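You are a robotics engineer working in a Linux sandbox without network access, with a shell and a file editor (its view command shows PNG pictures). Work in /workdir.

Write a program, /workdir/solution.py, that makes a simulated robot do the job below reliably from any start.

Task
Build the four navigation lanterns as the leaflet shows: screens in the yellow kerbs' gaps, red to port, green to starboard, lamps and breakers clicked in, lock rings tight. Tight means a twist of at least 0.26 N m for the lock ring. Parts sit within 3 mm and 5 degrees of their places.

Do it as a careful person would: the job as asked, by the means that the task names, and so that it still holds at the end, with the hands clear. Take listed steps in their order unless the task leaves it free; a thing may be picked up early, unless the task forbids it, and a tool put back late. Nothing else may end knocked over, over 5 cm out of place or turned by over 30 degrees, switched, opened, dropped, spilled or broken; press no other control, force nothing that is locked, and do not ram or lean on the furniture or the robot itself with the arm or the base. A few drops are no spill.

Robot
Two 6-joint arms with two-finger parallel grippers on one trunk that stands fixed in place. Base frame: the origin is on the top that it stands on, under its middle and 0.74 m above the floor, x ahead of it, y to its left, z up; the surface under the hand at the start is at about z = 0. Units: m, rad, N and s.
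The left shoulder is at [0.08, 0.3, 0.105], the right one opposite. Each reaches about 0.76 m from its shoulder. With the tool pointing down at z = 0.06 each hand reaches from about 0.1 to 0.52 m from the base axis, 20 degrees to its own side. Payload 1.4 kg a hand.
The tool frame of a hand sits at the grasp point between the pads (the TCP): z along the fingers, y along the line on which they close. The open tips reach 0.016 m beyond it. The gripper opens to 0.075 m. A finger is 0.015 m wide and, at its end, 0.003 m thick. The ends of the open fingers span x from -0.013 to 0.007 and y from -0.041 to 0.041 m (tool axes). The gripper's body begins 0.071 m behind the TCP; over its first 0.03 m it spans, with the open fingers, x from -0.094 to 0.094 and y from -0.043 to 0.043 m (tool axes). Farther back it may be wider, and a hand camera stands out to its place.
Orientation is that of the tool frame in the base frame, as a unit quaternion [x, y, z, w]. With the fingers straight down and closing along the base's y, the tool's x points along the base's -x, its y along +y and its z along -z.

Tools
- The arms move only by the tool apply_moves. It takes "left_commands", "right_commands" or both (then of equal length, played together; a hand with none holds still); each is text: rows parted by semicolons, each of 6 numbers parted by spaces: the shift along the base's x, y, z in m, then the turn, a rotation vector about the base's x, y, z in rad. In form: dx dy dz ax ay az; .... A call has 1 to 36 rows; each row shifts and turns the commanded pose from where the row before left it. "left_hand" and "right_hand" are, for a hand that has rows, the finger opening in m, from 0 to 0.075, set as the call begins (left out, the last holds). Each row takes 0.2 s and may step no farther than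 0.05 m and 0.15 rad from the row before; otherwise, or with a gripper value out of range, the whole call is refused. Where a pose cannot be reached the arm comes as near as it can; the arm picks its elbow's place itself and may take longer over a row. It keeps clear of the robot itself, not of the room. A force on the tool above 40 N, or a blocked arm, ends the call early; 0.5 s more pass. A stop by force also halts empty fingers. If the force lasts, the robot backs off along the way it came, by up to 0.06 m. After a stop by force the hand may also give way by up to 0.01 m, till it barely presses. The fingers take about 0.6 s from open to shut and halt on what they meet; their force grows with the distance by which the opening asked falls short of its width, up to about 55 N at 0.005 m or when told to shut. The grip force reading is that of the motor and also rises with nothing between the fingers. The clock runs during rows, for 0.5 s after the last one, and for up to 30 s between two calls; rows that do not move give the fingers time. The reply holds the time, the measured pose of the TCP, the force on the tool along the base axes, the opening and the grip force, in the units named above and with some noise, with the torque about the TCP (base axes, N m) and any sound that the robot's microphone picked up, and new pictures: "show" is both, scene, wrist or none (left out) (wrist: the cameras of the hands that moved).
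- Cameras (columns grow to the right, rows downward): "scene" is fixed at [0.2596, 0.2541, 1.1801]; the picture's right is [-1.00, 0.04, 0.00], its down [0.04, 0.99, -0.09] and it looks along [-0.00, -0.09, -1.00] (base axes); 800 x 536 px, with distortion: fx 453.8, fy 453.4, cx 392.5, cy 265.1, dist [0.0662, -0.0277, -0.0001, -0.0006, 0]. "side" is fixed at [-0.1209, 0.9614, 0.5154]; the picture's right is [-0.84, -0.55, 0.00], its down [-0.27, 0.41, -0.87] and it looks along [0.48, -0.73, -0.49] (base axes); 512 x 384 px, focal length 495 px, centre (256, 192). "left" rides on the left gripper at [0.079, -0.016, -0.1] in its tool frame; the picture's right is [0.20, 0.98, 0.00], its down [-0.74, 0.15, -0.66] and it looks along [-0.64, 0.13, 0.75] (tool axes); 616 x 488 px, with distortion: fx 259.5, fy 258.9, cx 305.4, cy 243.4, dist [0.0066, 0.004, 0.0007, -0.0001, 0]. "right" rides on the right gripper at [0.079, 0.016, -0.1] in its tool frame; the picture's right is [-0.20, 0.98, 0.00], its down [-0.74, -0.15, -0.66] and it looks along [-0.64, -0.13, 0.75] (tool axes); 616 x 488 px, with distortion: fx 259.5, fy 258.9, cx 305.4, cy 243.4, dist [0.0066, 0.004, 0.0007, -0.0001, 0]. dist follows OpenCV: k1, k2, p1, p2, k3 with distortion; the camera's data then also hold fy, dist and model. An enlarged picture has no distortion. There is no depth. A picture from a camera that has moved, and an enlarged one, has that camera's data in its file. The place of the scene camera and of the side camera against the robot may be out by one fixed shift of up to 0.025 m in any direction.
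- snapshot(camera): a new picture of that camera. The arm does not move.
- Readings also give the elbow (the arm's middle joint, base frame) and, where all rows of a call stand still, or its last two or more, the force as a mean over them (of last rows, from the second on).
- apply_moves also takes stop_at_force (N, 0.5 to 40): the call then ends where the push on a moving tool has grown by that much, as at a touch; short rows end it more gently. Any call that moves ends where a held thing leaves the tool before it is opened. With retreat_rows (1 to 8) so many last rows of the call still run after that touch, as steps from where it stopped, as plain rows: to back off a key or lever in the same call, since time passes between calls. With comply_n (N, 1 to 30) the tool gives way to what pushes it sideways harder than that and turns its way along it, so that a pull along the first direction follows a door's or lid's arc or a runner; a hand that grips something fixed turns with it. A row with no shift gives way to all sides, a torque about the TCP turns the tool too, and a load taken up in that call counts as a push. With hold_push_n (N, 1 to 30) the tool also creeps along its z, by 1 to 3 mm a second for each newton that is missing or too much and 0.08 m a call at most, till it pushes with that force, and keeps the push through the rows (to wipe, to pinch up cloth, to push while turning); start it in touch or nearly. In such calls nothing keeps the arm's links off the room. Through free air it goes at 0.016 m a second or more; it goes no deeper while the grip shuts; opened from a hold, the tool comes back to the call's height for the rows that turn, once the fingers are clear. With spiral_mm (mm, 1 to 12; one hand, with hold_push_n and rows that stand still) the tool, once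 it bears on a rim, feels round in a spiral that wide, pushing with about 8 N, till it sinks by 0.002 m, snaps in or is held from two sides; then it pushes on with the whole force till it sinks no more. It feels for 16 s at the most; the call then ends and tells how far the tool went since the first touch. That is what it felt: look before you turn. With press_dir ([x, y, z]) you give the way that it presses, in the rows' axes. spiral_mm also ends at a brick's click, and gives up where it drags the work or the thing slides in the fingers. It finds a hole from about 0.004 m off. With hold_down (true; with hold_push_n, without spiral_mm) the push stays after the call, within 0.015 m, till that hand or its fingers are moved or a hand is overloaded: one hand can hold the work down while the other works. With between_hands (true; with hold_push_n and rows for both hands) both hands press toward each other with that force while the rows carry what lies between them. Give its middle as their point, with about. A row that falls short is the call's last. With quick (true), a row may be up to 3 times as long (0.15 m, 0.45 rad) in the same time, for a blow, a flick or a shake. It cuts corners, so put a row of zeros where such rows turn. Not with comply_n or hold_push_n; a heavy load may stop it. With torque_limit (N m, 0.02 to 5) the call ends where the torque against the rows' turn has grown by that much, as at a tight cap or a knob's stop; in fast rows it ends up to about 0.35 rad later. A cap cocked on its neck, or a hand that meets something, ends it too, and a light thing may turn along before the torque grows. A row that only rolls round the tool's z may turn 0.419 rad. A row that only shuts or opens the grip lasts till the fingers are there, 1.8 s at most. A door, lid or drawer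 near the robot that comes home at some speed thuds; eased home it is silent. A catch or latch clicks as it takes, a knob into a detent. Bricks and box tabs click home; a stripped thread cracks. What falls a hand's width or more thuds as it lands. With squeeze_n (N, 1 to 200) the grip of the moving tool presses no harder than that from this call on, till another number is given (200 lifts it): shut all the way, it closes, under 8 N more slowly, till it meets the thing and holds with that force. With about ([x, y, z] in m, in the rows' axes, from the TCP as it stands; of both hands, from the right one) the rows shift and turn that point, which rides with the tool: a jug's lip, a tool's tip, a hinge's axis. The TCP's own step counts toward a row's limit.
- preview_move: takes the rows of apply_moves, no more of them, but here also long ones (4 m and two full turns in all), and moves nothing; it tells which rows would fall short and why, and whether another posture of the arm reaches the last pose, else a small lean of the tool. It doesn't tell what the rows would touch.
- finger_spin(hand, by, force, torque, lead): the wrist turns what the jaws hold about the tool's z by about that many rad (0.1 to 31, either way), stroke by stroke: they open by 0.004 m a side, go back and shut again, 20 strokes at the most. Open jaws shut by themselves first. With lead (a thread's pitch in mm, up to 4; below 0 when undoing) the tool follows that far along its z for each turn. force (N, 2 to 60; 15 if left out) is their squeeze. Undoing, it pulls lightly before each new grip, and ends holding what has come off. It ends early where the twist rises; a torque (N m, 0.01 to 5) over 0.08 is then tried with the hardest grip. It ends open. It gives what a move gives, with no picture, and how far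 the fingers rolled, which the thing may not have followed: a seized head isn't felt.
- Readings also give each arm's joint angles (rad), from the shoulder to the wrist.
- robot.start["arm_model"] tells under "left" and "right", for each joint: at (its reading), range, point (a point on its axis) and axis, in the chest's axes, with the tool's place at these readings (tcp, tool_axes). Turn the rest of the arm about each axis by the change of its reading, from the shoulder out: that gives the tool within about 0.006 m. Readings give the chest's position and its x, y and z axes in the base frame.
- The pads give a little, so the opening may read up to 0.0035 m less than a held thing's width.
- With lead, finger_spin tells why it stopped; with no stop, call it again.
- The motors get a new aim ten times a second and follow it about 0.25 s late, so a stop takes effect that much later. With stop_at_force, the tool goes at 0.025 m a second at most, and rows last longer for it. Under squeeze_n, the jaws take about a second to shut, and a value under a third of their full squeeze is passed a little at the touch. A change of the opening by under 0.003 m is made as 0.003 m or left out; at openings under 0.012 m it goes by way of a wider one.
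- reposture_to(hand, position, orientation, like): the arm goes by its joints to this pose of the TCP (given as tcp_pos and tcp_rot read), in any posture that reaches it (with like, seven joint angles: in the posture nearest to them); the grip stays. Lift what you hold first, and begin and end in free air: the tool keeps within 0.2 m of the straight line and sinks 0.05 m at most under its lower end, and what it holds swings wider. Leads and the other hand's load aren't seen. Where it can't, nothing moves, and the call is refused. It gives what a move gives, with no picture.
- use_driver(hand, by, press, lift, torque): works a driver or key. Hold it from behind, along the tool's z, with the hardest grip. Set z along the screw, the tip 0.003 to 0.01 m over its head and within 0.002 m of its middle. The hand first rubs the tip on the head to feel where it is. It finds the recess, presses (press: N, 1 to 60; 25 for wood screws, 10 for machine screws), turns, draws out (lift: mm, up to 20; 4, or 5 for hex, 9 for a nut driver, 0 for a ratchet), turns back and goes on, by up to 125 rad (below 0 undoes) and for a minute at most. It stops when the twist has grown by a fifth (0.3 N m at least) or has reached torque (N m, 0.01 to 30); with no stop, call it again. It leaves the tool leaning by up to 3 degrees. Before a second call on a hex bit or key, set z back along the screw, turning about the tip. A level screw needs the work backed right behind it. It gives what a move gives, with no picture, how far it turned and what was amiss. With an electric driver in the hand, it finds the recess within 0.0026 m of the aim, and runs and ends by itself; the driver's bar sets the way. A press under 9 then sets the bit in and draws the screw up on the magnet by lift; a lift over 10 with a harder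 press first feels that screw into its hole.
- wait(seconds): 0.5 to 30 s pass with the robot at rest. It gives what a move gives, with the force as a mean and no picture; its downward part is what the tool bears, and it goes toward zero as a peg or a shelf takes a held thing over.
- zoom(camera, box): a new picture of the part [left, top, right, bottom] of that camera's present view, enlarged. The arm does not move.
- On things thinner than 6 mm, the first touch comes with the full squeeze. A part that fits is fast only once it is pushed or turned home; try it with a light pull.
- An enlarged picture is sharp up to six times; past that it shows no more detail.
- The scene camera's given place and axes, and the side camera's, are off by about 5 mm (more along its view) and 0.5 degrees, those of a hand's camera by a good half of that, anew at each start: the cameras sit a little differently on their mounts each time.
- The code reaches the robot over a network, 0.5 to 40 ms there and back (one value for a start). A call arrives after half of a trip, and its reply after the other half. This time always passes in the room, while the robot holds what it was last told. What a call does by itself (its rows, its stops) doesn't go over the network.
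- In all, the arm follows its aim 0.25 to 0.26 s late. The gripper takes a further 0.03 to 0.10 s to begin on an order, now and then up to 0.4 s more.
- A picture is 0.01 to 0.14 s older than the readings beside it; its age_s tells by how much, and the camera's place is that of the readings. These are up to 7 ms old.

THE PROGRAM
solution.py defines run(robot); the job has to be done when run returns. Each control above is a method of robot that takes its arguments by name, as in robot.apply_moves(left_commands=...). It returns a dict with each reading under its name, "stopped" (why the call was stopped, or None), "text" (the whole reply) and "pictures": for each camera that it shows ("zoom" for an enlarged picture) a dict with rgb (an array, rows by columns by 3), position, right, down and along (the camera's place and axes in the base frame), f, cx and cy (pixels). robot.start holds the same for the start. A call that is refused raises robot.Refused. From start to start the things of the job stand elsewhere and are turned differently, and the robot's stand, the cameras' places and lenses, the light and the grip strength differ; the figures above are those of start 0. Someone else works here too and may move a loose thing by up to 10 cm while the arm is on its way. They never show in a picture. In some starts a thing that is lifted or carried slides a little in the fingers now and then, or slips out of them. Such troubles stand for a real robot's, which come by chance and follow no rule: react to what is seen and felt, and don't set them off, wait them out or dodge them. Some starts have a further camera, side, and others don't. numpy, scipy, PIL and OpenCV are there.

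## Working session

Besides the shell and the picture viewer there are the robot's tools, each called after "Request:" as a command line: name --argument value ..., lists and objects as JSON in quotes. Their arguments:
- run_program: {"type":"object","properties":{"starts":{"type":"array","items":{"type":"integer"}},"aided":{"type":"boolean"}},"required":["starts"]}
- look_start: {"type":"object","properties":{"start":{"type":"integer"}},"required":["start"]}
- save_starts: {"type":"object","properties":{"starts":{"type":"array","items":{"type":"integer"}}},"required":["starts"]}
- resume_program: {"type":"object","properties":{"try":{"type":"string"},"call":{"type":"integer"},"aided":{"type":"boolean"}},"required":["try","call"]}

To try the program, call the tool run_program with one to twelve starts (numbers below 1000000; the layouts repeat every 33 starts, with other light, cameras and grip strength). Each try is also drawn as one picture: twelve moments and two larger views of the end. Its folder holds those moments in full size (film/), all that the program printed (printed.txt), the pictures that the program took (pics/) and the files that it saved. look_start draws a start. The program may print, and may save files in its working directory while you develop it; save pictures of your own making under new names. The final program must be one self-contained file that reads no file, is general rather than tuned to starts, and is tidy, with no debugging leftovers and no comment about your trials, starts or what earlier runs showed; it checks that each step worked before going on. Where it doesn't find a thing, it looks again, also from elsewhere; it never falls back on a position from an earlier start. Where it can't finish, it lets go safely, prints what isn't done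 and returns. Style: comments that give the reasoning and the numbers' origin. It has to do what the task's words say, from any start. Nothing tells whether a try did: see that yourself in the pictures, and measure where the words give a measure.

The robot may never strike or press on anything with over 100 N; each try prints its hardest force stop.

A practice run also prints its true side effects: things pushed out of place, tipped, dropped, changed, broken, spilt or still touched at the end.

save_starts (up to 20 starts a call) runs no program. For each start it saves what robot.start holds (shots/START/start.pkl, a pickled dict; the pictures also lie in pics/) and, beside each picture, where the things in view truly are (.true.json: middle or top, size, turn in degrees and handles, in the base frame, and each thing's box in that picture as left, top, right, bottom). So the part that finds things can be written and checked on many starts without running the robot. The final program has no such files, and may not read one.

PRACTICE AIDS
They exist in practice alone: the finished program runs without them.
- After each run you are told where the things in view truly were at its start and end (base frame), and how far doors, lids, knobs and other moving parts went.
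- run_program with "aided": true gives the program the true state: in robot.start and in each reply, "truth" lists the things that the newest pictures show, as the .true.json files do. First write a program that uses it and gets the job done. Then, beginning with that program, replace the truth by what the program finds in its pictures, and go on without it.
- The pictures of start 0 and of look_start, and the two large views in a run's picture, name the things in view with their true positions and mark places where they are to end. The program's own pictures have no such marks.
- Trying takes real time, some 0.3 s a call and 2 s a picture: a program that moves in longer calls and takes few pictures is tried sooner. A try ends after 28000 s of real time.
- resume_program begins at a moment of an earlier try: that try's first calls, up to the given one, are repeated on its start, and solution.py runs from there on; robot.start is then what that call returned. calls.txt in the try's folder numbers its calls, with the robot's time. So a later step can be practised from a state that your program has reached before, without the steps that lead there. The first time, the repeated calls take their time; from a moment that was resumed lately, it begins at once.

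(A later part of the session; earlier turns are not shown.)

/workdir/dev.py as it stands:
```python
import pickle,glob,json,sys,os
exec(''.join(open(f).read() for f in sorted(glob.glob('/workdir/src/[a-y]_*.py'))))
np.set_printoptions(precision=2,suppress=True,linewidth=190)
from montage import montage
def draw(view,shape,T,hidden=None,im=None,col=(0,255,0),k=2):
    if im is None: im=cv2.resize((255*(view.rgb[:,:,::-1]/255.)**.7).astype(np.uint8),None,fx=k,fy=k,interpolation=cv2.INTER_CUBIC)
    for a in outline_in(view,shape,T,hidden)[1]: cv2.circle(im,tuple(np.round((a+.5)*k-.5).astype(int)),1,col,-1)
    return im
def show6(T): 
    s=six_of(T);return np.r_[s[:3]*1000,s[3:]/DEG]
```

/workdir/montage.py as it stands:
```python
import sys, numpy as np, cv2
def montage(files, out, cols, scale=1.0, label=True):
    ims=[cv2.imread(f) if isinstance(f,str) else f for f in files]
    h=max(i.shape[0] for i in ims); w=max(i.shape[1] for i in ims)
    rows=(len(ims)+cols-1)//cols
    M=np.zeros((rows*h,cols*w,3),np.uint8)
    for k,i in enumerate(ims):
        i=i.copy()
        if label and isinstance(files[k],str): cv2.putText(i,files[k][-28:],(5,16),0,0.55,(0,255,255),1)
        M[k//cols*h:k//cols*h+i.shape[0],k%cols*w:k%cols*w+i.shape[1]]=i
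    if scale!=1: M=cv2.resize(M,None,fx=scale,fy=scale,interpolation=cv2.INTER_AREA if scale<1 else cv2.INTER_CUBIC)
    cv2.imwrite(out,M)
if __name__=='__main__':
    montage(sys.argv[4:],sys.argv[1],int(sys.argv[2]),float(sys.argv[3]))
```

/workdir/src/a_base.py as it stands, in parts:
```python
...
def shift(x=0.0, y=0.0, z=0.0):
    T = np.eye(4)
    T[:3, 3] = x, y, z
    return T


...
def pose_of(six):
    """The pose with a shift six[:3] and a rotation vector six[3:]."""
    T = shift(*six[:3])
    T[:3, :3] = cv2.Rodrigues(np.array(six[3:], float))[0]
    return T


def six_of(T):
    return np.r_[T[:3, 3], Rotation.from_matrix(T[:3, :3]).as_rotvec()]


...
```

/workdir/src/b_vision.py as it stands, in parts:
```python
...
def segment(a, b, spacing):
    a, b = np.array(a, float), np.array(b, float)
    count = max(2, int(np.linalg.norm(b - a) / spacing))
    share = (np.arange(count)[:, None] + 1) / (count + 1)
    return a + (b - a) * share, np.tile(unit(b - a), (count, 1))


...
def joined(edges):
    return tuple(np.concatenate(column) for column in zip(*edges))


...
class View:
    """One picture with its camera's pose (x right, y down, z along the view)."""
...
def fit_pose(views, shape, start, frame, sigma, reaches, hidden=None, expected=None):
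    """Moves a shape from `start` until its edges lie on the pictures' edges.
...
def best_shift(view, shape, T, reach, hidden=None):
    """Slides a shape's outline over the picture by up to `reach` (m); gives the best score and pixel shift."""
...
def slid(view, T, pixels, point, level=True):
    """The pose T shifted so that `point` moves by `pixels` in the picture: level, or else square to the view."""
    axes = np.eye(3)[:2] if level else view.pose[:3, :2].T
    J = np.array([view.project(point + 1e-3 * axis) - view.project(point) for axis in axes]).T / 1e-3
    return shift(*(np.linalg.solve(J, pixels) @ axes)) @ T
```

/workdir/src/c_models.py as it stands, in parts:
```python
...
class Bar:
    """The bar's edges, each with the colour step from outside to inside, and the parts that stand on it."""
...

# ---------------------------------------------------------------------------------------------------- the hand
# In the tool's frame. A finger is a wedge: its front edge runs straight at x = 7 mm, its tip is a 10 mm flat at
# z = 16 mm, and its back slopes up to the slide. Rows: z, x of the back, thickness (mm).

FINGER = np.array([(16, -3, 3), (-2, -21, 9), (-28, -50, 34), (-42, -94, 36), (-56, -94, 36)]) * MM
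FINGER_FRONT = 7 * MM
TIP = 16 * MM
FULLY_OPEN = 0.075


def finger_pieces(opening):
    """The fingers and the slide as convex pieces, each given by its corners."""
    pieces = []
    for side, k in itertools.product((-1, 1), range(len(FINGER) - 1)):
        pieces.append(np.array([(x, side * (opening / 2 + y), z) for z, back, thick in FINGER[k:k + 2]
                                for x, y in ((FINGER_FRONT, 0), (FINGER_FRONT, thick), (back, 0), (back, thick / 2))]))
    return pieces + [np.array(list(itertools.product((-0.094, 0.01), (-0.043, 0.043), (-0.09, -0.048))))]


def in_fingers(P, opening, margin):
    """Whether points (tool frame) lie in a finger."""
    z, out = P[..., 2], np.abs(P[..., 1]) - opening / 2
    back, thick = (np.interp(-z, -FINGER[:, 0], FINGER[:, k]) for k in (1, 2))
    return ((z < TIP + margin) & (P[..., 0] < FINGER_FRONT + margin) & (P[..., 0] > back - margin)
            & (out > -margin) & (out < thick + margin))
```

View /workdir/tmp/a.png

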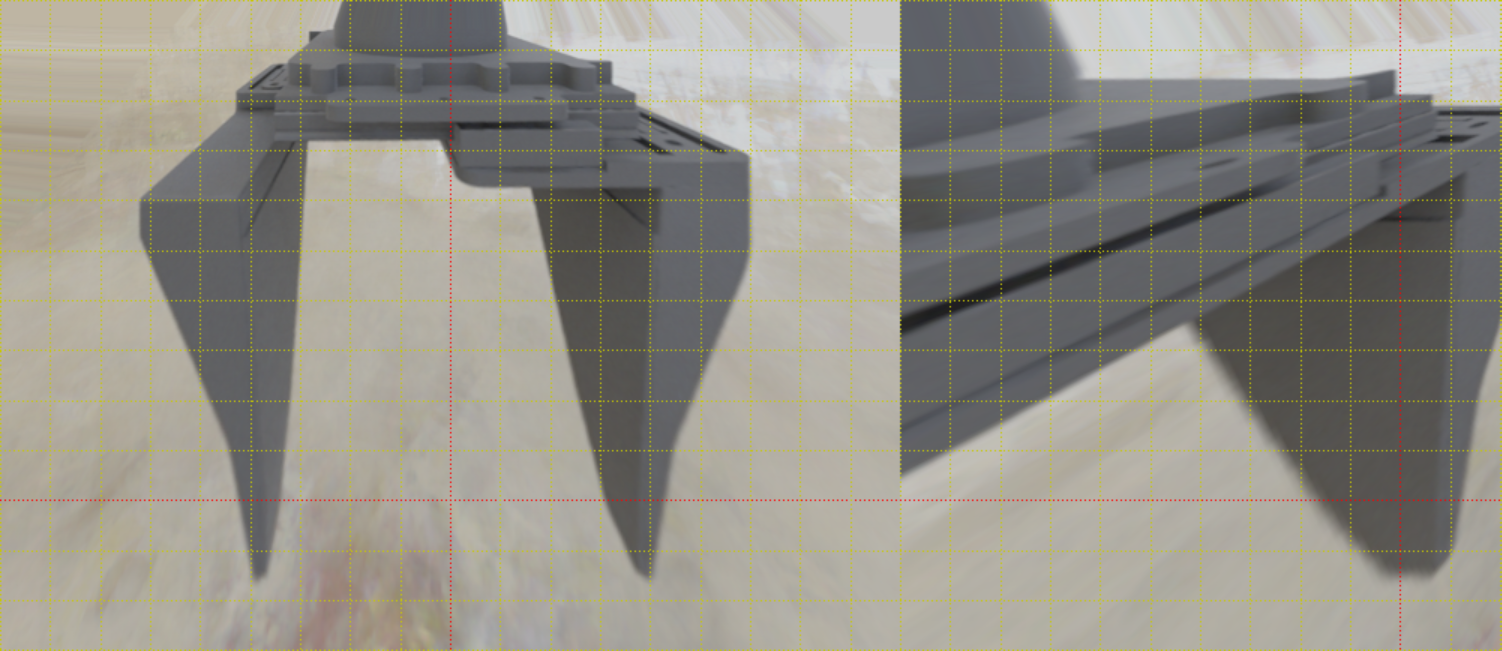

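```bash
cd /workdir; python3 - <<'E'
s=open('src/c_models.py').read()
i=s.index('# ---------------------------------------------------------------------------------------------------- the hand')
s=s[:i]+'''# ---------------------------------------------------------------------------------------------------- the hand
# In the tool's frame. A finger is a wedge: its front edge runs straight at x = 7 mm, its tip is a 10 mm flat at
# z = 16 mm, and its back slopes up to the slide. Rows: z, x of the back, thickness (mm).

FINGER = np.array([(16, -3, 3), (-10, -22, 7), (-35, -44, 18), (-52, -75, 25), (-57, -94, 25), (-75, -94, 25)]) * MM
FINGER_FRONT = 7 * MM
PAD = np.array([1.0, 0.0, 9.0]) * MM  # the middle of the patch that grips
FULLY_OPEN = 0.075
SLIDE = np.array(list(itertools.product((-0.094, 0.01), (-0.043, 0.043), (-0.09, -0.062))))
CAMERA_CUBE = np.array([0.081, 0.0, -0.102])


def finger_pieces(opening):
    """The fingers and the slide as convex pieces, each given by its corners."""
    pieces = [SLIDE]
    for side, k in itertools.product((-1, 1), range(len(FINGER) - 1)):
        pieces.append(np.array([(x, side * (opening / 2 + y), z) for z, back, thick in FINGER[k:k + 2]
                                for x, y in ((FINGER_FRONT, 0), (FINGER_FRONT, thick), (back, 0), (back, thick / 2))]))
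    return pieces


def in_fingers(P, opening, margin):
    """Whether points (tool frame) lie in a finger."""
    z, out = P[..., 2], np.abs(P[..., 1]) - opening / 2
    back, thick = (np.interp(-z, -FINGER[:, 0], FINGER[:, k]) for k in (1, 2))
    return ((z < FINGER[0, 0] + margin) & (P[..., 0] < FINGER_FRONT + margin) & (P[..., 0] > back - margin)
            & (out > -margin) & (out < thick + margin))


def hand_balls(side, opening):
    """Balls (x, y, z, radius) that outline the hand: fingers, slide, motors, camera stalk and camera."""
    balls = []
    for z in np.array([16, 8, 0, -10, -22, -35, -45, -57]) * MM:
        back, thick = (np.interp(-z, -FINGER[:, 0], FINGER[:, k]) for k in (1, 2))
        for sign, x in itertools.product((-1, 1), np.linspace(back, FINGER_FRONT, 2 + int(-back / 0.02))):
            balls += [(x, sign * opening / 2, z, 0), (x, sign * (opening / 2 + thick), z, 0)]
    balls += [(x, y, -0.072, 0.01) for x in np.linspace(-0.086, 0.002, 5) for y in (-0.035, -0.012, 0.012, 0.035)]
    balls += [(-0.044, 0, -0.11, 0.04), (-0.044, 0, -0.166, 0.07)]
    camera = CAMERA_CUBE + [0, -0.016 if side == 'left' else 0.016, 0]
    balls += [(*(camera * [share, share, 1] - [0, 0, 0.008]), 0.008) for share in (0.2, 0.45, 0.7)] + [(*camera, 0.02)]
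    return np.array(balls)


class OpenFingertips:
    """The outline of the fully open fingers' ends, dark against whatever lies behind them."""

    def __init__(self):
        outline = np.array([(7, 51.9, -28), (7, 44.3, -10), (7, 40.3, 15.6), (7, 37.5, 16), (-3, 37.5, 15.2),
                            (-16, 38.6, -2)]) * MM
        one = joined([segment(a, b, (0.3 if i == 2 else 1.5) * MM)
                      for i, (a, b) in enumerate(zip(outline, outline[1:]))])
        self.points, self.tangents = joined([one, (one[0] * [1, -1, 1], one[1] * [-1, 1, -1])])

    def wires(self, eye):
        return self.points, self.tangents, np.tile(Bar.BRIGHT, (len(self.points), 1))

'''
open('src/c_models.py','w').write(s)
E
cat > t3.py <<'E'
from dev import *
L=pickle.load(open('runs/006_start0/log.pkl','rb'))
L5=pickle.load(open('runs/005_start0/log.pkl','rb'))
def tool(l):
    h=l['cam'];T=shift(*l['r'][h+'_tcp_pos']);T[:3,:3]=Rotation.from_quat(l['r'][h+'_tcp_rot']).as_matrix();return T
mount={h:pose_of(np.mean([six_of(inv(tool(l))@View(l['pic']).pose) for l in L5 if l['cam']==h],0)) for h in FOOT}
F=OpenFingertips()
def go(vs,h):
    for v in vs: v.pose=mount[h]
    s,d=best_shift(vs[0],F,np.eye(4),.008)
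    T=slid(vs[0],np.eye(4),d,PAD,False)
    f=fit_pose(vs,F,T,np.eye(4),[.004]*3+[.003]*3,[.003,.002,.001,.0005,.0005],expected=np.eye(4))
    print(h,round(s,2),round(f.support,2),show6(inv(f.pose)));return f
v=View(L[2]['pic']);f=go([v],'left');cv2.imwrite('tmp/a.png',draw(v,F,f.pose))
for h in FOOT:
    V=[View(l['pic']) for l in L5 if l['cam']==h and l['pic']['f']<270]
    for k in range(0,30,10): go(V[k:k+8],h)
for s in range(6):
    st=pickle.load(open(f'shots/{s}/start.pkl','rb'))
    for h in FOOT: go([View(st['pictures'][h])],h)
E
python3 t3.py
```

```text
left 0.1 0.06 [-0.38 -5.28  4.32 -0.   -0.    0.  ]
left 0.08 0.13 [ 2.07 -3.54 10.28 -0.05 -0.    0.04]
left 0.18 0.16 [-0.3  -8.02  6.15 -0.   -0.01  0.01]
left 0.16 0.13 [ 1.14 -7.66  3.4   0.01  0.   -0.  ]
right 0.12 0.13 [-4.89  7.74  1.79 -0.03 -0.01  0.02]
right 0.1 0.13 [-0.83 -7.98  0.6   0.02  0.01 -0.03]
right 0.17 0.14 [ 0.19  6.67  0.33 -0.   -0.01  0.  ]
left 0.09 0.16 [-1.67 -4.91  1.    0.   -0.   -0.  ]
right 0.04 0.07 [ 0.81 -6.05  0.2  -0.    0.    0.01]
left 0.19 0.09 [-0.57 -7.28  0.24 -0.01  0.    0.01]
right 0.08 0.12 [-4.01  5.56  1.3  -0.   -0.   -0.  ]
left 0.17 0.11 [-5.6  -5.43 -1.82 -0.    0.01  0.01]
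right 0.1 0.09 [-1.11  7.33  1.67 -0.   -0.   -0.  ]
left 0.17 0.15 [-0.21 -8.32  2.46 -0.   -0.    0.01]
right 0.15 0.18 [ 0.96 -4.26  1.96  0.   -0.   -0.  ]
left 0.2 0.23 [-5.21 -8.34  1.31  0.01 -0.   -0.01]
right 0.12 0.06 [ 0.98 -6.92  0.87  0.    0.    0.  ]
left 0.08 0.11 [ 1.5  -8.23  2.39 -0.   -0.    0.  ]
right 0.11 0.26 [-8.08 -4.87 -3.9  -0.02 -0.01  0.05]
```

View /workdir/tmp/a.png

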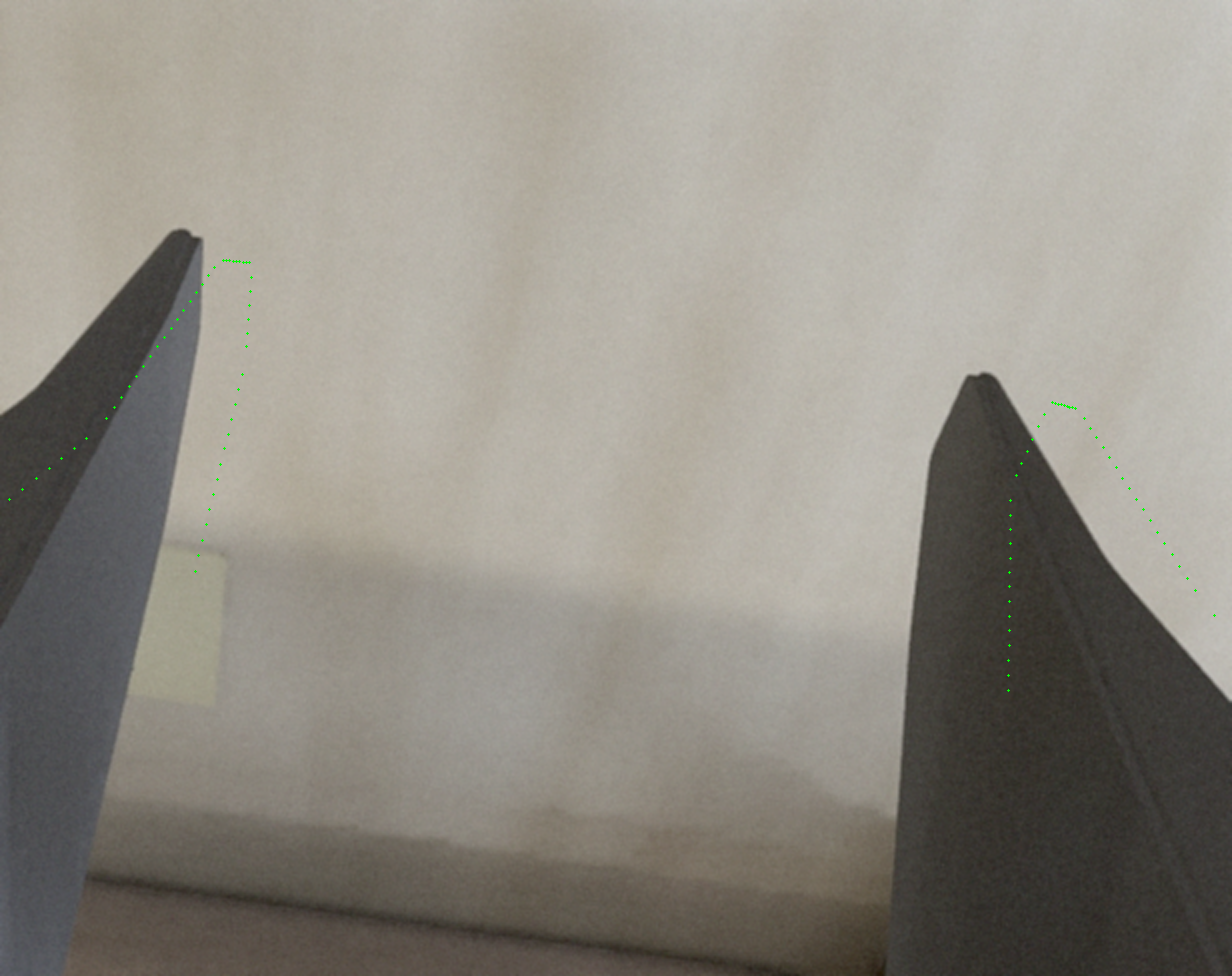

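```bash
cd /workdir && ls -la . src runs && cat src/a_base.py
```

```text
.:
total 92
drwxr-xr-x  8 agent agent 4096 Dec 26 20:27 .
drwxr-xr-x 22 root  root  4096 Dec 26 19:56 ..
-rw-r--r--  1 agent agent 2185 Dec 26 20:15 ba.py
-rw-r--r--  1 agent agent 6626 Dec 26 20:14 barfit.py
-rw-r--r--  1 agent agent 2286 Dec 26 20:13 common.py
-rw-r--r--  1 agent agent  592 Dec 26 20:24 dev.py
-rw-r--r--  1 agent agent 2329 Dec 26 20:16 errm.py
-rw-r--r--  1 agent agent 1206 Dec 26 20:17 exp.py
-rw-r--r--  1 agent agent  811 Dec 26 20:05 kin.py
-rw-r--r--  1 agent agent 3418 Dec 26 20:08 lib0.py
-rw-r--r--  1 agent agent  760 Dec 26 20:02 montage.py
drwxr-xr-x  2 agent agent 4096 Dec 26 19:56 pics
drwxr-xr-x  6 agent agent 4096 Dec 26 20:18 runs
drwxr-xr-x 35 agent agent 4096 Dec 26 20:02 shots
-rw-r--r--  1 agent agent 4624 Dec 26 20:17 solution.py
drwxr-xr-x  2 agent agent 4096 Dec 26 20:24 src
drwxr-xr-x  3 agent agent 4096 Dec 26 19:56 start0
-rw-r--r--  1 agent agent 1029 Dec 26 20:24 t1.py
-rw-r--r--  1 agent agent 1949 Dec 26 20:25 t2.py
-rw-r--r--  1 agent agent 1020 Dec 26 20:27 t3.py
drwxr-xr-x  2 agent agent 4096 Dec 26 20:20 tmp

runs:
total 24
drwxr-xr-x 6 agent agent 4096 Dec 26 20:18 .
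drwxr-xr-x 8 agent agent 4096 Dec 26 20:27 ..
drwxr-xr-x 4 agent agent 4096 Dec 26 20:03 003_start0
drwxr-xr-x 4 agent agent 4096 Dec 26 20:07 004_start0
drwxr-xr-x 4 agent agent 4096 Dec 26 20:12 005_start0
drwxr-xr-x 4 agent agent 4096 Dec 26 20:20 006_start0

src:
total 40
drwxr-xr-x 2 agent agent  4096 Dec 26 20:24 .
drwxr-xr-x 8 agent agent  4096 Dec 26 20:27 ..
-rw-r--r-- 1 agent agent  5360 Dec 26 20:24 a_base.py
-rw-r--r-- 1 agent agent 13597 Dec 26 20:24 b_vision.py
-rw-r--r-- 1 agent agent  7139 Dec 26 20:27 c_models.py
"""Builds the four navigation lanterns in the leaflet's order: lamps, screens, lenses, lock rings, breakers.

The arms' readings are some millimetres and degrees off, and the fits leave under a millimetre of play. So every
pose comes from fitting a wire model to the edges in a picture: the scene camera finds the bar and the parts,
views of the bar calibrate each arm, and before each fit the hand's camera sees the held part and its seat together.

Poses are 4 x 4 matrices, in metres. The world frame is the base frame as the scene camera sees it, with z = 0 on
the bench.
"""
import itertools

import cv2
import numpy as np
from scipy.optimize import least_squares
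from scipy.spatial.transform import Rotation

MM = 1e-3
DEG = np.pi / 180
UP = np.array([0.0, 0.0, 1.0])


class Trouble(Exception):
    """A step did not work; the caller may look again and repeat it."""


# ------------------------------------------------------------------------------------------------------- poses

def shift(x=0.0, y=0.0, z=0.0):
    T = np.eye(4)
    T[:3, 3] = x, y, z
    return T


def turn(axis, angle):
    """A turn about the x (0), y (1) or z (2) axis."""
    T = np.eye(4)
    i, j = (axis + 1) % 3, (axis + 2) % 3
    T[i, i] = T[j, j] = np.cos(angle)
    T[j, i] = np.sin(angle)
    T[i, j] = -T[j, i]
    return T


def pose_of(six):
    """The pose with a shift six[:3] and a rotation vector six[3:]."""
    T = shift(*six[:3])
    T[:3, :3] = cv2.Rodrigues(np.array(six[3:], float))[0]
    return T


def six_of(T):
    return np.r_[T[:3, 3], Rotation.from_matrix(T[:3, :3]).as_rotvec()]


def inv(T):
    return np.linalg.inv(T)


def carry(T, points):
    return np.asarray(points) @ T[:3, :3].T + T[:3, 3]


def step_between(A, B):
    """Shift and rotation vector, along the outer axes, that take pose A to pose B."""
    return np.r_[B[:3, 3] - A[:3, 3], Rotation.from_matrix(B[:3, :3] @ A[:3, :3].T).as_rotvec()]


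def stepped(T, six):
    S = pose_of(np.r_[0, 0, 0, six[3:]]) @ T
    S[:3, 3] = T[:3, 3] + six[:3]
    return S


def raised(T, height):
    return shift(z=height) @ T


def unit(v):
    return v / np.maximum(np.linalg.norm(v, axis=-1, keepdims=True), 1e-12)


def wrap(angle):
    return (angle + np.pi) % (2 * np.pi) - np.pi


def heading_of(v):
    return np.arctan2(v[1], v[0])


def lean_of(T):
    """The angle between a pose's z axis and the vertical."""
    return np.arccos(np.clip(T[2, 2], -1, 1))


# -------------------------------------------------------------------------------------------------- kinematics
# Both arms are the same chain (lengths and limits from robot.start["arm_model"]): yaw, three parallel pitch
# joints, a sideways tilt and a roll. The TCP lies 44 mm beside the roll axis.

FOOT = {'left': np.array([0.06, 0.3, 0.0]), 'right': np.array([0.06, -0.3, 0.0])}
SHOULDER_OUT, SHOULDER_UP = 0.02, 0.105
UPPER_ARM, FOREARM, FOREARM_BEND, WRIST_LINK = 0.264, np.hypot(0.245, 0.06), np.arctan2(0.06, 0.245), 0.074
WRIST_IN_TOOL = np.array([-0.044, 0.0, -0.1662])
JOINT_LOW = np.array([-2.58, -1.535, 0.035, -1.535, -1.535, -2.059])
JOINT_HIGH = np.array([2.58, 2.059, 3.054, 1.535, 1.535, 2.059])
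DOWN = np.diag([-1.0, 1.0, -1.0, 1.0])


def link_points(q):
    """Shoulder, elbow, wrist pitch joint and wrist centre, from the arm's foot."""
    fore = q[1] + q[2] - np.pi / 2 - FOREARM_BEND
    pitch = q[1] + q[2] + q[3] - np.pi
    out = np.cumsum([SHOULDER_OUT, UPPER_ARM * np.sin(q[1]), FOREARM * np.cos(fore), -WRIST_LINK * np.sin(pitch)])
    up = np.cumsum([SHOULDER_UP, UPPER_ARM * np.cos(q[1]), -FOREARM * np.sin(fore), -WRIST_LINK * np.cos(pitch)])
    return np.c_[out * np.cos(q[0]), out * np.sin(q[0]), up]


def forward(q):
    """The tool's pose from the arm's foot."""
    T = turn(2, q[0]) @ turn(1, q[1] + q[2] + q[3] - np.pi) @ turn(0, q[4]) @ turn(2, q[5]) @ DOWN
    T[:3, 3] = link_points(q)[3] - T[:3, :3] @ WRIST_IN_TOOL
    return T


def inverse(T):
    """The elbow-up joint angles for a tool pose from the arm's foot, or None if the arm is too short."""
    wrist = carry(T, WRIST_IN_TOOL)
    yaw = heading_of(wrist)
    M = turn(2, -yaw) @ T @ DOWN
    pitch, tilt, roll = np.arctan2(M[0, 2], M[2, 2]), -np.arcsin(np.clip(M[1, 2], -1, 1)), np.arctan2(M[1, 0], M[1, 1])
    out = np.hypot(wrist[0], wrist[1]) - SHOULDER_OUT + WRIST_LINK * np.sin(pitch)
    up = wrist[2] - SHOULDER_UP + WRIST_LINK * np.cos(pitch)
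    span = np.hypot(out, up)
    if not 0.03 < span < UPPER_ARM + FOREARM:
        return None
    shoulder = np.arctan2(out, up) - np.arccos((UPPER_ARM ** 2 + span ** 2 - FOREARM ** 2) / (2 * UPPER_ARM * span))
    elbow = np.pi + FOREARM_BEND - np.arccos((UPPER_ARM ** 2 + FOREARM ** 2 - span ** 2) / (2 * UPPER_ARM * FOREARM))
    return np.array([yaw, shoulder, elbow, pitch + np.pi - shoulder - elbow, tilt, roll])


def sag_levers(q):
    """How far (m, level) the weight beyond each joint hangs out from it; the links sag in proportion."""
    points = link_points(q)
    hand = carry(forward(q), [-0.035, 0.0, -0.11])
    radial = np.array([np.cos(q[0]), np.sin(q[0]), 0.0])
    side = np.array([-radial[1], radial[0], 0.0])
    pitch = q[1] + q[2] + q[3] - np.pi
    return np.array([0.0, (points[2] - points[0]) @ radial, (hand - points[1]) @ radial, (hand - points[2]) @ radial,
                     -(hand - points[3]) @ side * np.cos(pitch), 0.0])
```

```bash
cd /workdir && cat src/b_vision.py
```

```text
# -------------------------------------------------------------------------------------------------- wire models

def segment(a, b, spacing):
    a, b = np.array(a, float), np.array(b, float)
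    count = max(2, int(np.linalg.norm(b - a) / spacing))
    share = (np.arange(count)[:, None] + 1) / (count + 1)
    return a + (b - a) * share, np.tile(unit(b - a), (count, 1))


def arc(radius, z, spacing, first=0.0, last=2 * np.pi):
    count = max(3, int(radius * (last - first) / spacing))
    a = first + (last - first) * (np.arange(count) + 0.5) / count
    return np.c_[radius * np.cos(a), radius * np.sin(a), np.full(count, z)], np.c_[-np.sin(a), np.cos(a), 0 * a]


def rectangle(x0, x1, y0, y1, z, spacing):
    corners = [(x0, y0, z), (x1, y0, z), (x1, y1, z), (x0, y1, z)]
    return joined([segment(corners[i], corners[(i + 1) % 4], spacing) for i in range(4)])


def joined(edges):
    return tuple(np.concatenate(column) for column in zip(*edges))


class Tube:
    """A tube round the z axis (sizes in mm), or the piece of one within `half` degrees of the x axis."""

    def __init__(self, inner, outer, bottom, top, half=180.0, rims='bt'):
        self.inner, self.outer, self.bottom, self.top = inner * MM, outer * MM, bottom * MM, top * MM
        self.half, self.rims = half * DEG, rims

    def contains(self, P, margin):
        r = np.hypot(P[..., 0], P[..., 1])
        inside = (r < self.outer + margin) & (P[..., 2] > self.bottom - margin) & (P[..., 2] < self.top + margin)
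        if self.inner:
            inside &= r > self.inner - margin
        if self.half < np.pi:
            inside &= np.abs(np.arctan2(P[..., 1], P[..., 0])) < self.half + margin / self.outer
        return inside

    def edges(self, eye, spacing):
        radii = [self.outer, self.inner] if self.inner else [self.outer]
        heights = [z for z, rim in ((self.bottom, 'b'), (self.top, 't')) if rim in self.rims]
        found = [arc(r, z, spacing, -self.half, self.half) for r in radii for z in heights]
        uprights = []
        if np.hypot(eye[0], eye[1]) > self.outer:
            spread = np.arccos(self.outer / np.hypot(eye[0], eye[1]))
            uprights = [(self.outer, a) for a in wrap(heading_of(eye) + np.array([-spread, spread]))
                        if abs(a) <= self.half]
        if self.half < np.pi:
            uprights += list(itertools.product(radii, (-self.half, self.half)))
            for a, z in itertools.product((-self.half, self.half), heights):
                found.append(segment(*[(r * np.cos(a), r * np.sin(a), z) for r in radii], spacing))
        for r, a in uprights:
            found.append(segment(*[(r * np.cos(a), r * np.sin(a), z) for z in (self.bottom, self.top)], spacing))
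        return found

    def hull(self):
        return np.vstack([arc(self.outer, z, self.outer / 3, -self.half, self.half)[0]
                          for z in (self.bottom, self.top)])


class Block:
    """A box centred on the z axis (sizes in mm)."""

    def __init__(self, depth, width, bottom, top):
        self.x, self.y, self.bottom, self.top = depth / 2 * MM, width / 2 * MM, bottom * MM, top * MM

    def contains(self, P, margin):
        return ((np.abs(P[..., 0]) < self.x + margin) & (np.abs(P[..., 1]) < self.y + margin)
                & (P[..., 2] > self.bottom - margin) & (P[..., 2] < self.top + margin))

    def edges(self, eye, spacing):
        found = [rectangle(-self.x, self.x, -self.y, self.y, z, spacing) for z in (self.bottom, self.top)]
        return found + [segment((x, y, self.bottom), (x, y, self.top), spacing)
                        for x in (-self.x, self.x) for y in (-self.y, self.y)]

    def hull(self):
        return np.array(list(itertools.product((-self.x, self.x), (-self.y, self.y), (self.bottom, self.top))))


def sight_lines(P, eye, reach):
    """Points along the lines of sight from P toward the eye, closest together near P."""
    steps = np.linspace(0.15, 1, 24) ** 2 * reach
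    return P[:, None] + unit(eye - P)[:, None] * steps[None, :, None]


class Shape:
    """A rigid thing made of tubes and blocks. Its origin is the middle of its underside, z is its axis."""

    def __init__(self, *solids):
        self.solids = solids
        self.hull = np.vstack([solid.hull() for solid in solids])
        self.height = self.hull[:, 2].max()
        self.radius = np.hypot(self.hull[:, 0], self.hull[:, 1]).max()

    def contains(self, P, margin):
        return np.any([solid.contains(P, margin) for solid in self.solids], axis=0)

    def wires(self, eye):
        """Points and tangents of the edges seen from `eye`, and the colour step across them (None: any)."""
        P, T = joined([edge for solid in self.solids for edge in solid.edges(eye, 1.6 * MM)])
        seen = ~self.contains(sight_lines(P, eye, 0.06), -0.15 * MM).any(axis=1)
        return P[seen], T[seen], None


# ----------------------------------------------------------------------------------------------------- pictures

class View:
    """One picture with its camera's pose (x right, y down, z along the view)."""

    def __init__(self, picture):
        self.rgb = np.asarray(picture['rgb'])
        self.size = np.array(self.rgb.shape[1::-1])
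        self.pose = shift(*picture['position'])
        axes = np.array([picture['right'], picture['down'], picture['along']]).T
        self.pose[:3, :3] = Rotation.from_matrix(axes).as_matrix()
        self.focal = np.array([picture['f'], picture.get('fy') or picture['f']])
        self.centre = np.array([picture['cx'], picture['cy']]) - 0.5  # cx, cy count from the picture's corner
        self.dist = picture.get('dist')
        self.covered = np.zeros(self.rgb.shape[:2], np.uint8)
        self._smooth = {}

    def project(self, P):
        C = (np.asarray(P) - self.pose[:3, 3]) @ self.pose[:3, :3]
        depth = np.maximum(C[..., 2], 1e-3)
        x, y = np.clip(C[..., 0] / depth, -50, 50), np.clip(C[..., 1] / depth, -50, 50)
        if self.dist is not None:
            k1, k2, p1, p2, k3 = self.dist
            r2 = np.minimum(x * x + y * y, 2.5)  # the polynomial holds only as far out as the picture's corners
            gain = 1 + r2 * (k1 + r2 * (k2 + r2 * k3))
            x, y = (x * gain + 2 * p1 * x * y + p2 * (r2 + 2 * x * x),
                    y * gain + 2 * p2 * x * y + p1 * (r2 + 2 * y * y))
        return np.stack([x, y], axis=-1) * self.focal + self.centre

    def shows(self, pixels, border=3):
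        inside = ((pixels > border) & (pixels < self.size - 1 - border)).all(axis=-1)
        at = np.clip(np.round(pixels), 0, self.size - 1).astype(int)
        return inside & (self.covered[at[..., 1], at[..., 0]] == 0)

    def cover(self, points, margin=2):
        """Marks the outline of a convex thing as hiding whatever lies behind it."""
        outline = cv2.convexHull(np.round(self.project(points)).astype(np.int32))
        cv2.fillConvexPoly(self.covered, outline, 1)
        cv2.polylines(self.covered, [outline], True, 1, 2 * margin)

    def smooth(self, blur):
        if blur not in self._smooth:
            self._smooth[blur] = cv2.GaussianBlur(self.rgb.astype(np.float32), (0, 0), blur)
        return self._smooth[blur]

    def sample(self, pixels, blur=1.0):
        """Colours at a two-dimensional array of pixel places."""
        pixels = pixels.astype(np.float32)
        return cv2.remap(self.smooth(blur), pixels[..., 0], pixels[..., 1], cv2.INTER_LINEAR,
                         borderMode=cv2.BORDER_REPLICATE)

    def scale_at(self, point):
        """Pixels to the metre at a point."""
        return self.focal[0] / max((point - self.pose[:3, 3]) @ self.pose[:3, 2], 0.02)


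def outline_in(view, shape, T, hidden=None):
    """A shape's visible edge points: in its own frame, as pixels, their normals in the picture, colour steps."""
    P, tangents, steps = shape.wires(carry(inv(T), view.pose[:3, 3]))
    W = carry(T, P)
    pixels = view.project(W)
    along = unit(view.project(carry(T, P + 1e-4 * tangents)) - pixels)
    keep = view.shows(pixels)
    if hidden is not None and keep.any():
        keep[keep] = ~hidden(sight_lines(W[keep], view.pose[:3, 3], 0.09)).any(axis=1)
    return P[keep], pixels[keep], np.c_[along[:, 1], -along[:, 0]][keep], None if steps is None else steps[keep]


def edge_strength(change, steps):
    """How strongly a colour change looks like the edge; rows of `change` belong to rows of `steps`."""
    if steps is None:
        return np.linalg.norm(change, axis=-1)
    return (change * steps[:, None]).sum(axis=-1)


def nearest_edges(view, pixels, normals, steps, reach):
    """For each point, how far along its normal the best edge lies (pixels) and how strong that is."""
    offsets = np.arange(-np.ceil(reach) - 1, np.ceil(reach) + 1.1, 0.5)
    colours = view.sample(pixels[:, None] + normals[:, None] * offsets[None, :, None], 1.0)
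    strength = edge_strength(colours[:, 2:] - colours[:, :-2], steps)
    before, here, after = strength[:, :-2], strength[:, 1:-1], strength[:, 2:]
    offsets = offsets[2:-2]
    # A weak edge where the model expects one counts for as much as a strong one at the end of the search.
    merit = np.where((here >= before) & (here >= after), np.maximum(here, 0), 0) ** 0.5 / (1 + (offsets / reach) ** 2)
    best = merit.argmax(axis=1)
    row = np.arange(len(pixels))
    a, b, c = before[row, best], here[row, best], after[row, best]
    found = merit[row, best] > 0
    return offsets[best] + found * 0.25 * (a - c) / np.minimum(a - 2 * b + c, -1e-6), np.where(found, b, 0)


class Fit:
    """A fitted pose, the share of the model's edges found in the pictures, and how well each axis is known."""

    def __init__(self, pose, support, count=0, information=None):
        self.pose, self.support, self.count, self.information = pose, support, count, information


def fit_pose(views, shape, start, frame, sigma, reaches, hidden=None, expected=None):
    """Moves a shape from `start` until its edges lie on the pictures' edges.

    The pose is expected within `sigma` (three shifts, three turns, along and about the axes of `frame`) of
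    `expected`. `reaches` are the search distances of the successive passes in metres at the shape.
    """
    expected = start if expected is None else expected
    local = inv(frame) @ expected
    x = six_of(inv(frame) @ start @ inv(local))
    stiffness = np.diag(np.asarray(sigma, float) ** -2)
    support, count, information = 0.0, 0, np.zeros((6, 6))
    for reach in reaches:
        T = frame @ pose_of(x) @ local
        rows, gaps, weights, widths = [], [], [], []
        for view in views:
            P, pixels, normals, steps = outline_in(view, shape, T, hidden)
            if len(P) < 5:
                continue
            W = carry(T, P)
            span = float(np.clip(reach * view.scale_at(np.median(W, axis=0)), 2.0, 40.0))
            gap, strength = nearest_edges(view, pixels, normals, steps, span)
            moves = [frame @ pose_of(x + 1e-5 * axis) @ local for axis in np.eye(6)]
            rows.append(np.array([((view.project(carry(M, P)) - pixels) * normals).sum(axis=1) / 1e-5
                                  for M in moves]).T)
            gaps.append(gap)
            weights.append(np.clip((strength - 1.5) / 5, 0, 1))  # grain alone gives steps of about 1.5 grey levels
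            widths.append(np.full(len(P), max(span / 4, 0.5)))
        if not rows:
            return Fit(T, 0.0, 0, information)
        J, gap, weight, width = (np.concatenate(column) for column in (rows, gaps, weights, widths))
        dx = np.zeros(6)
        for _ in range(6):
            # Neighbouring points err alike, so each counts as if it were good to 1.5 pixels only.
            w = weight / (1 + ((gap - J @ dx) / width) ** 2) / 1.5 ** 2
            information = J.T * w @ J
            dx = np.linalg.solve(information + stiffness, J.T * w @ gap - stiffness @ x)
        x = x + dx
        count = len(gap)
        support = float(np.mean(np.minimum(2 * weight, 1) * (np.abs(gap - J @ dx) < 1.2)))
    return Fit(frame @ pose_of(x) @ local, support, count, information)


def best_shift(view, shape, T, reach, hidden=None):
    """Slides a shape's outline over the picture by up to `reach` (m); gives the best score and pixel shift."""
    P, pixels, normals, steps = outline_in(view, shape, T, hidden)
    if len(P) < 10:
        return 0.0, np.zeros(2)
    span = reach * view.scale_at(np.median(carry(T, P), axis=0))
    stride = float(np.clip(np.round(span / 10), 1, 3))
    pick = np.linspace(0, len(P) - 1, min(len(P), 160)).astype(int)
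    pixels, normals, steps = pixels[pick], normals[pick], None if steps is None else steps[pick]
    line = np.arange(-int(span / stride), int(span / stride) + 1) * stride
    slides = np.array([s for s in itertools.product(line, line) if np.hypot(*s) <= span + 1])
    at = pixels[:, None] + slides[None]
    across = normals[:, None] * stride
    strength = edge_strength(view.sample(at + across, stride) - view.sample(at - across, stride), steps)
    score = (strength / (np.abs(strength) + 15)).mean(axis=0)  # saturates, so that many edges beat a few bright ones
    return float(score.max()), slides[score.argmax()]


def slid(view, T, pixels, point, level=True):
    """The pose T shifted so that `point` moves by `pixels` in the picture: level, or else square to the view."""
    axes = np.eye(3)[:2] if level else view.pose[:3, :2].T
    J = np.array([view.project(point + 1e-3 * axis) - view.project(point) for axis in axes]).T / 1e-3
    return shift(*(np.linalg.solve(J, pixels) @ axes)) @ T
```

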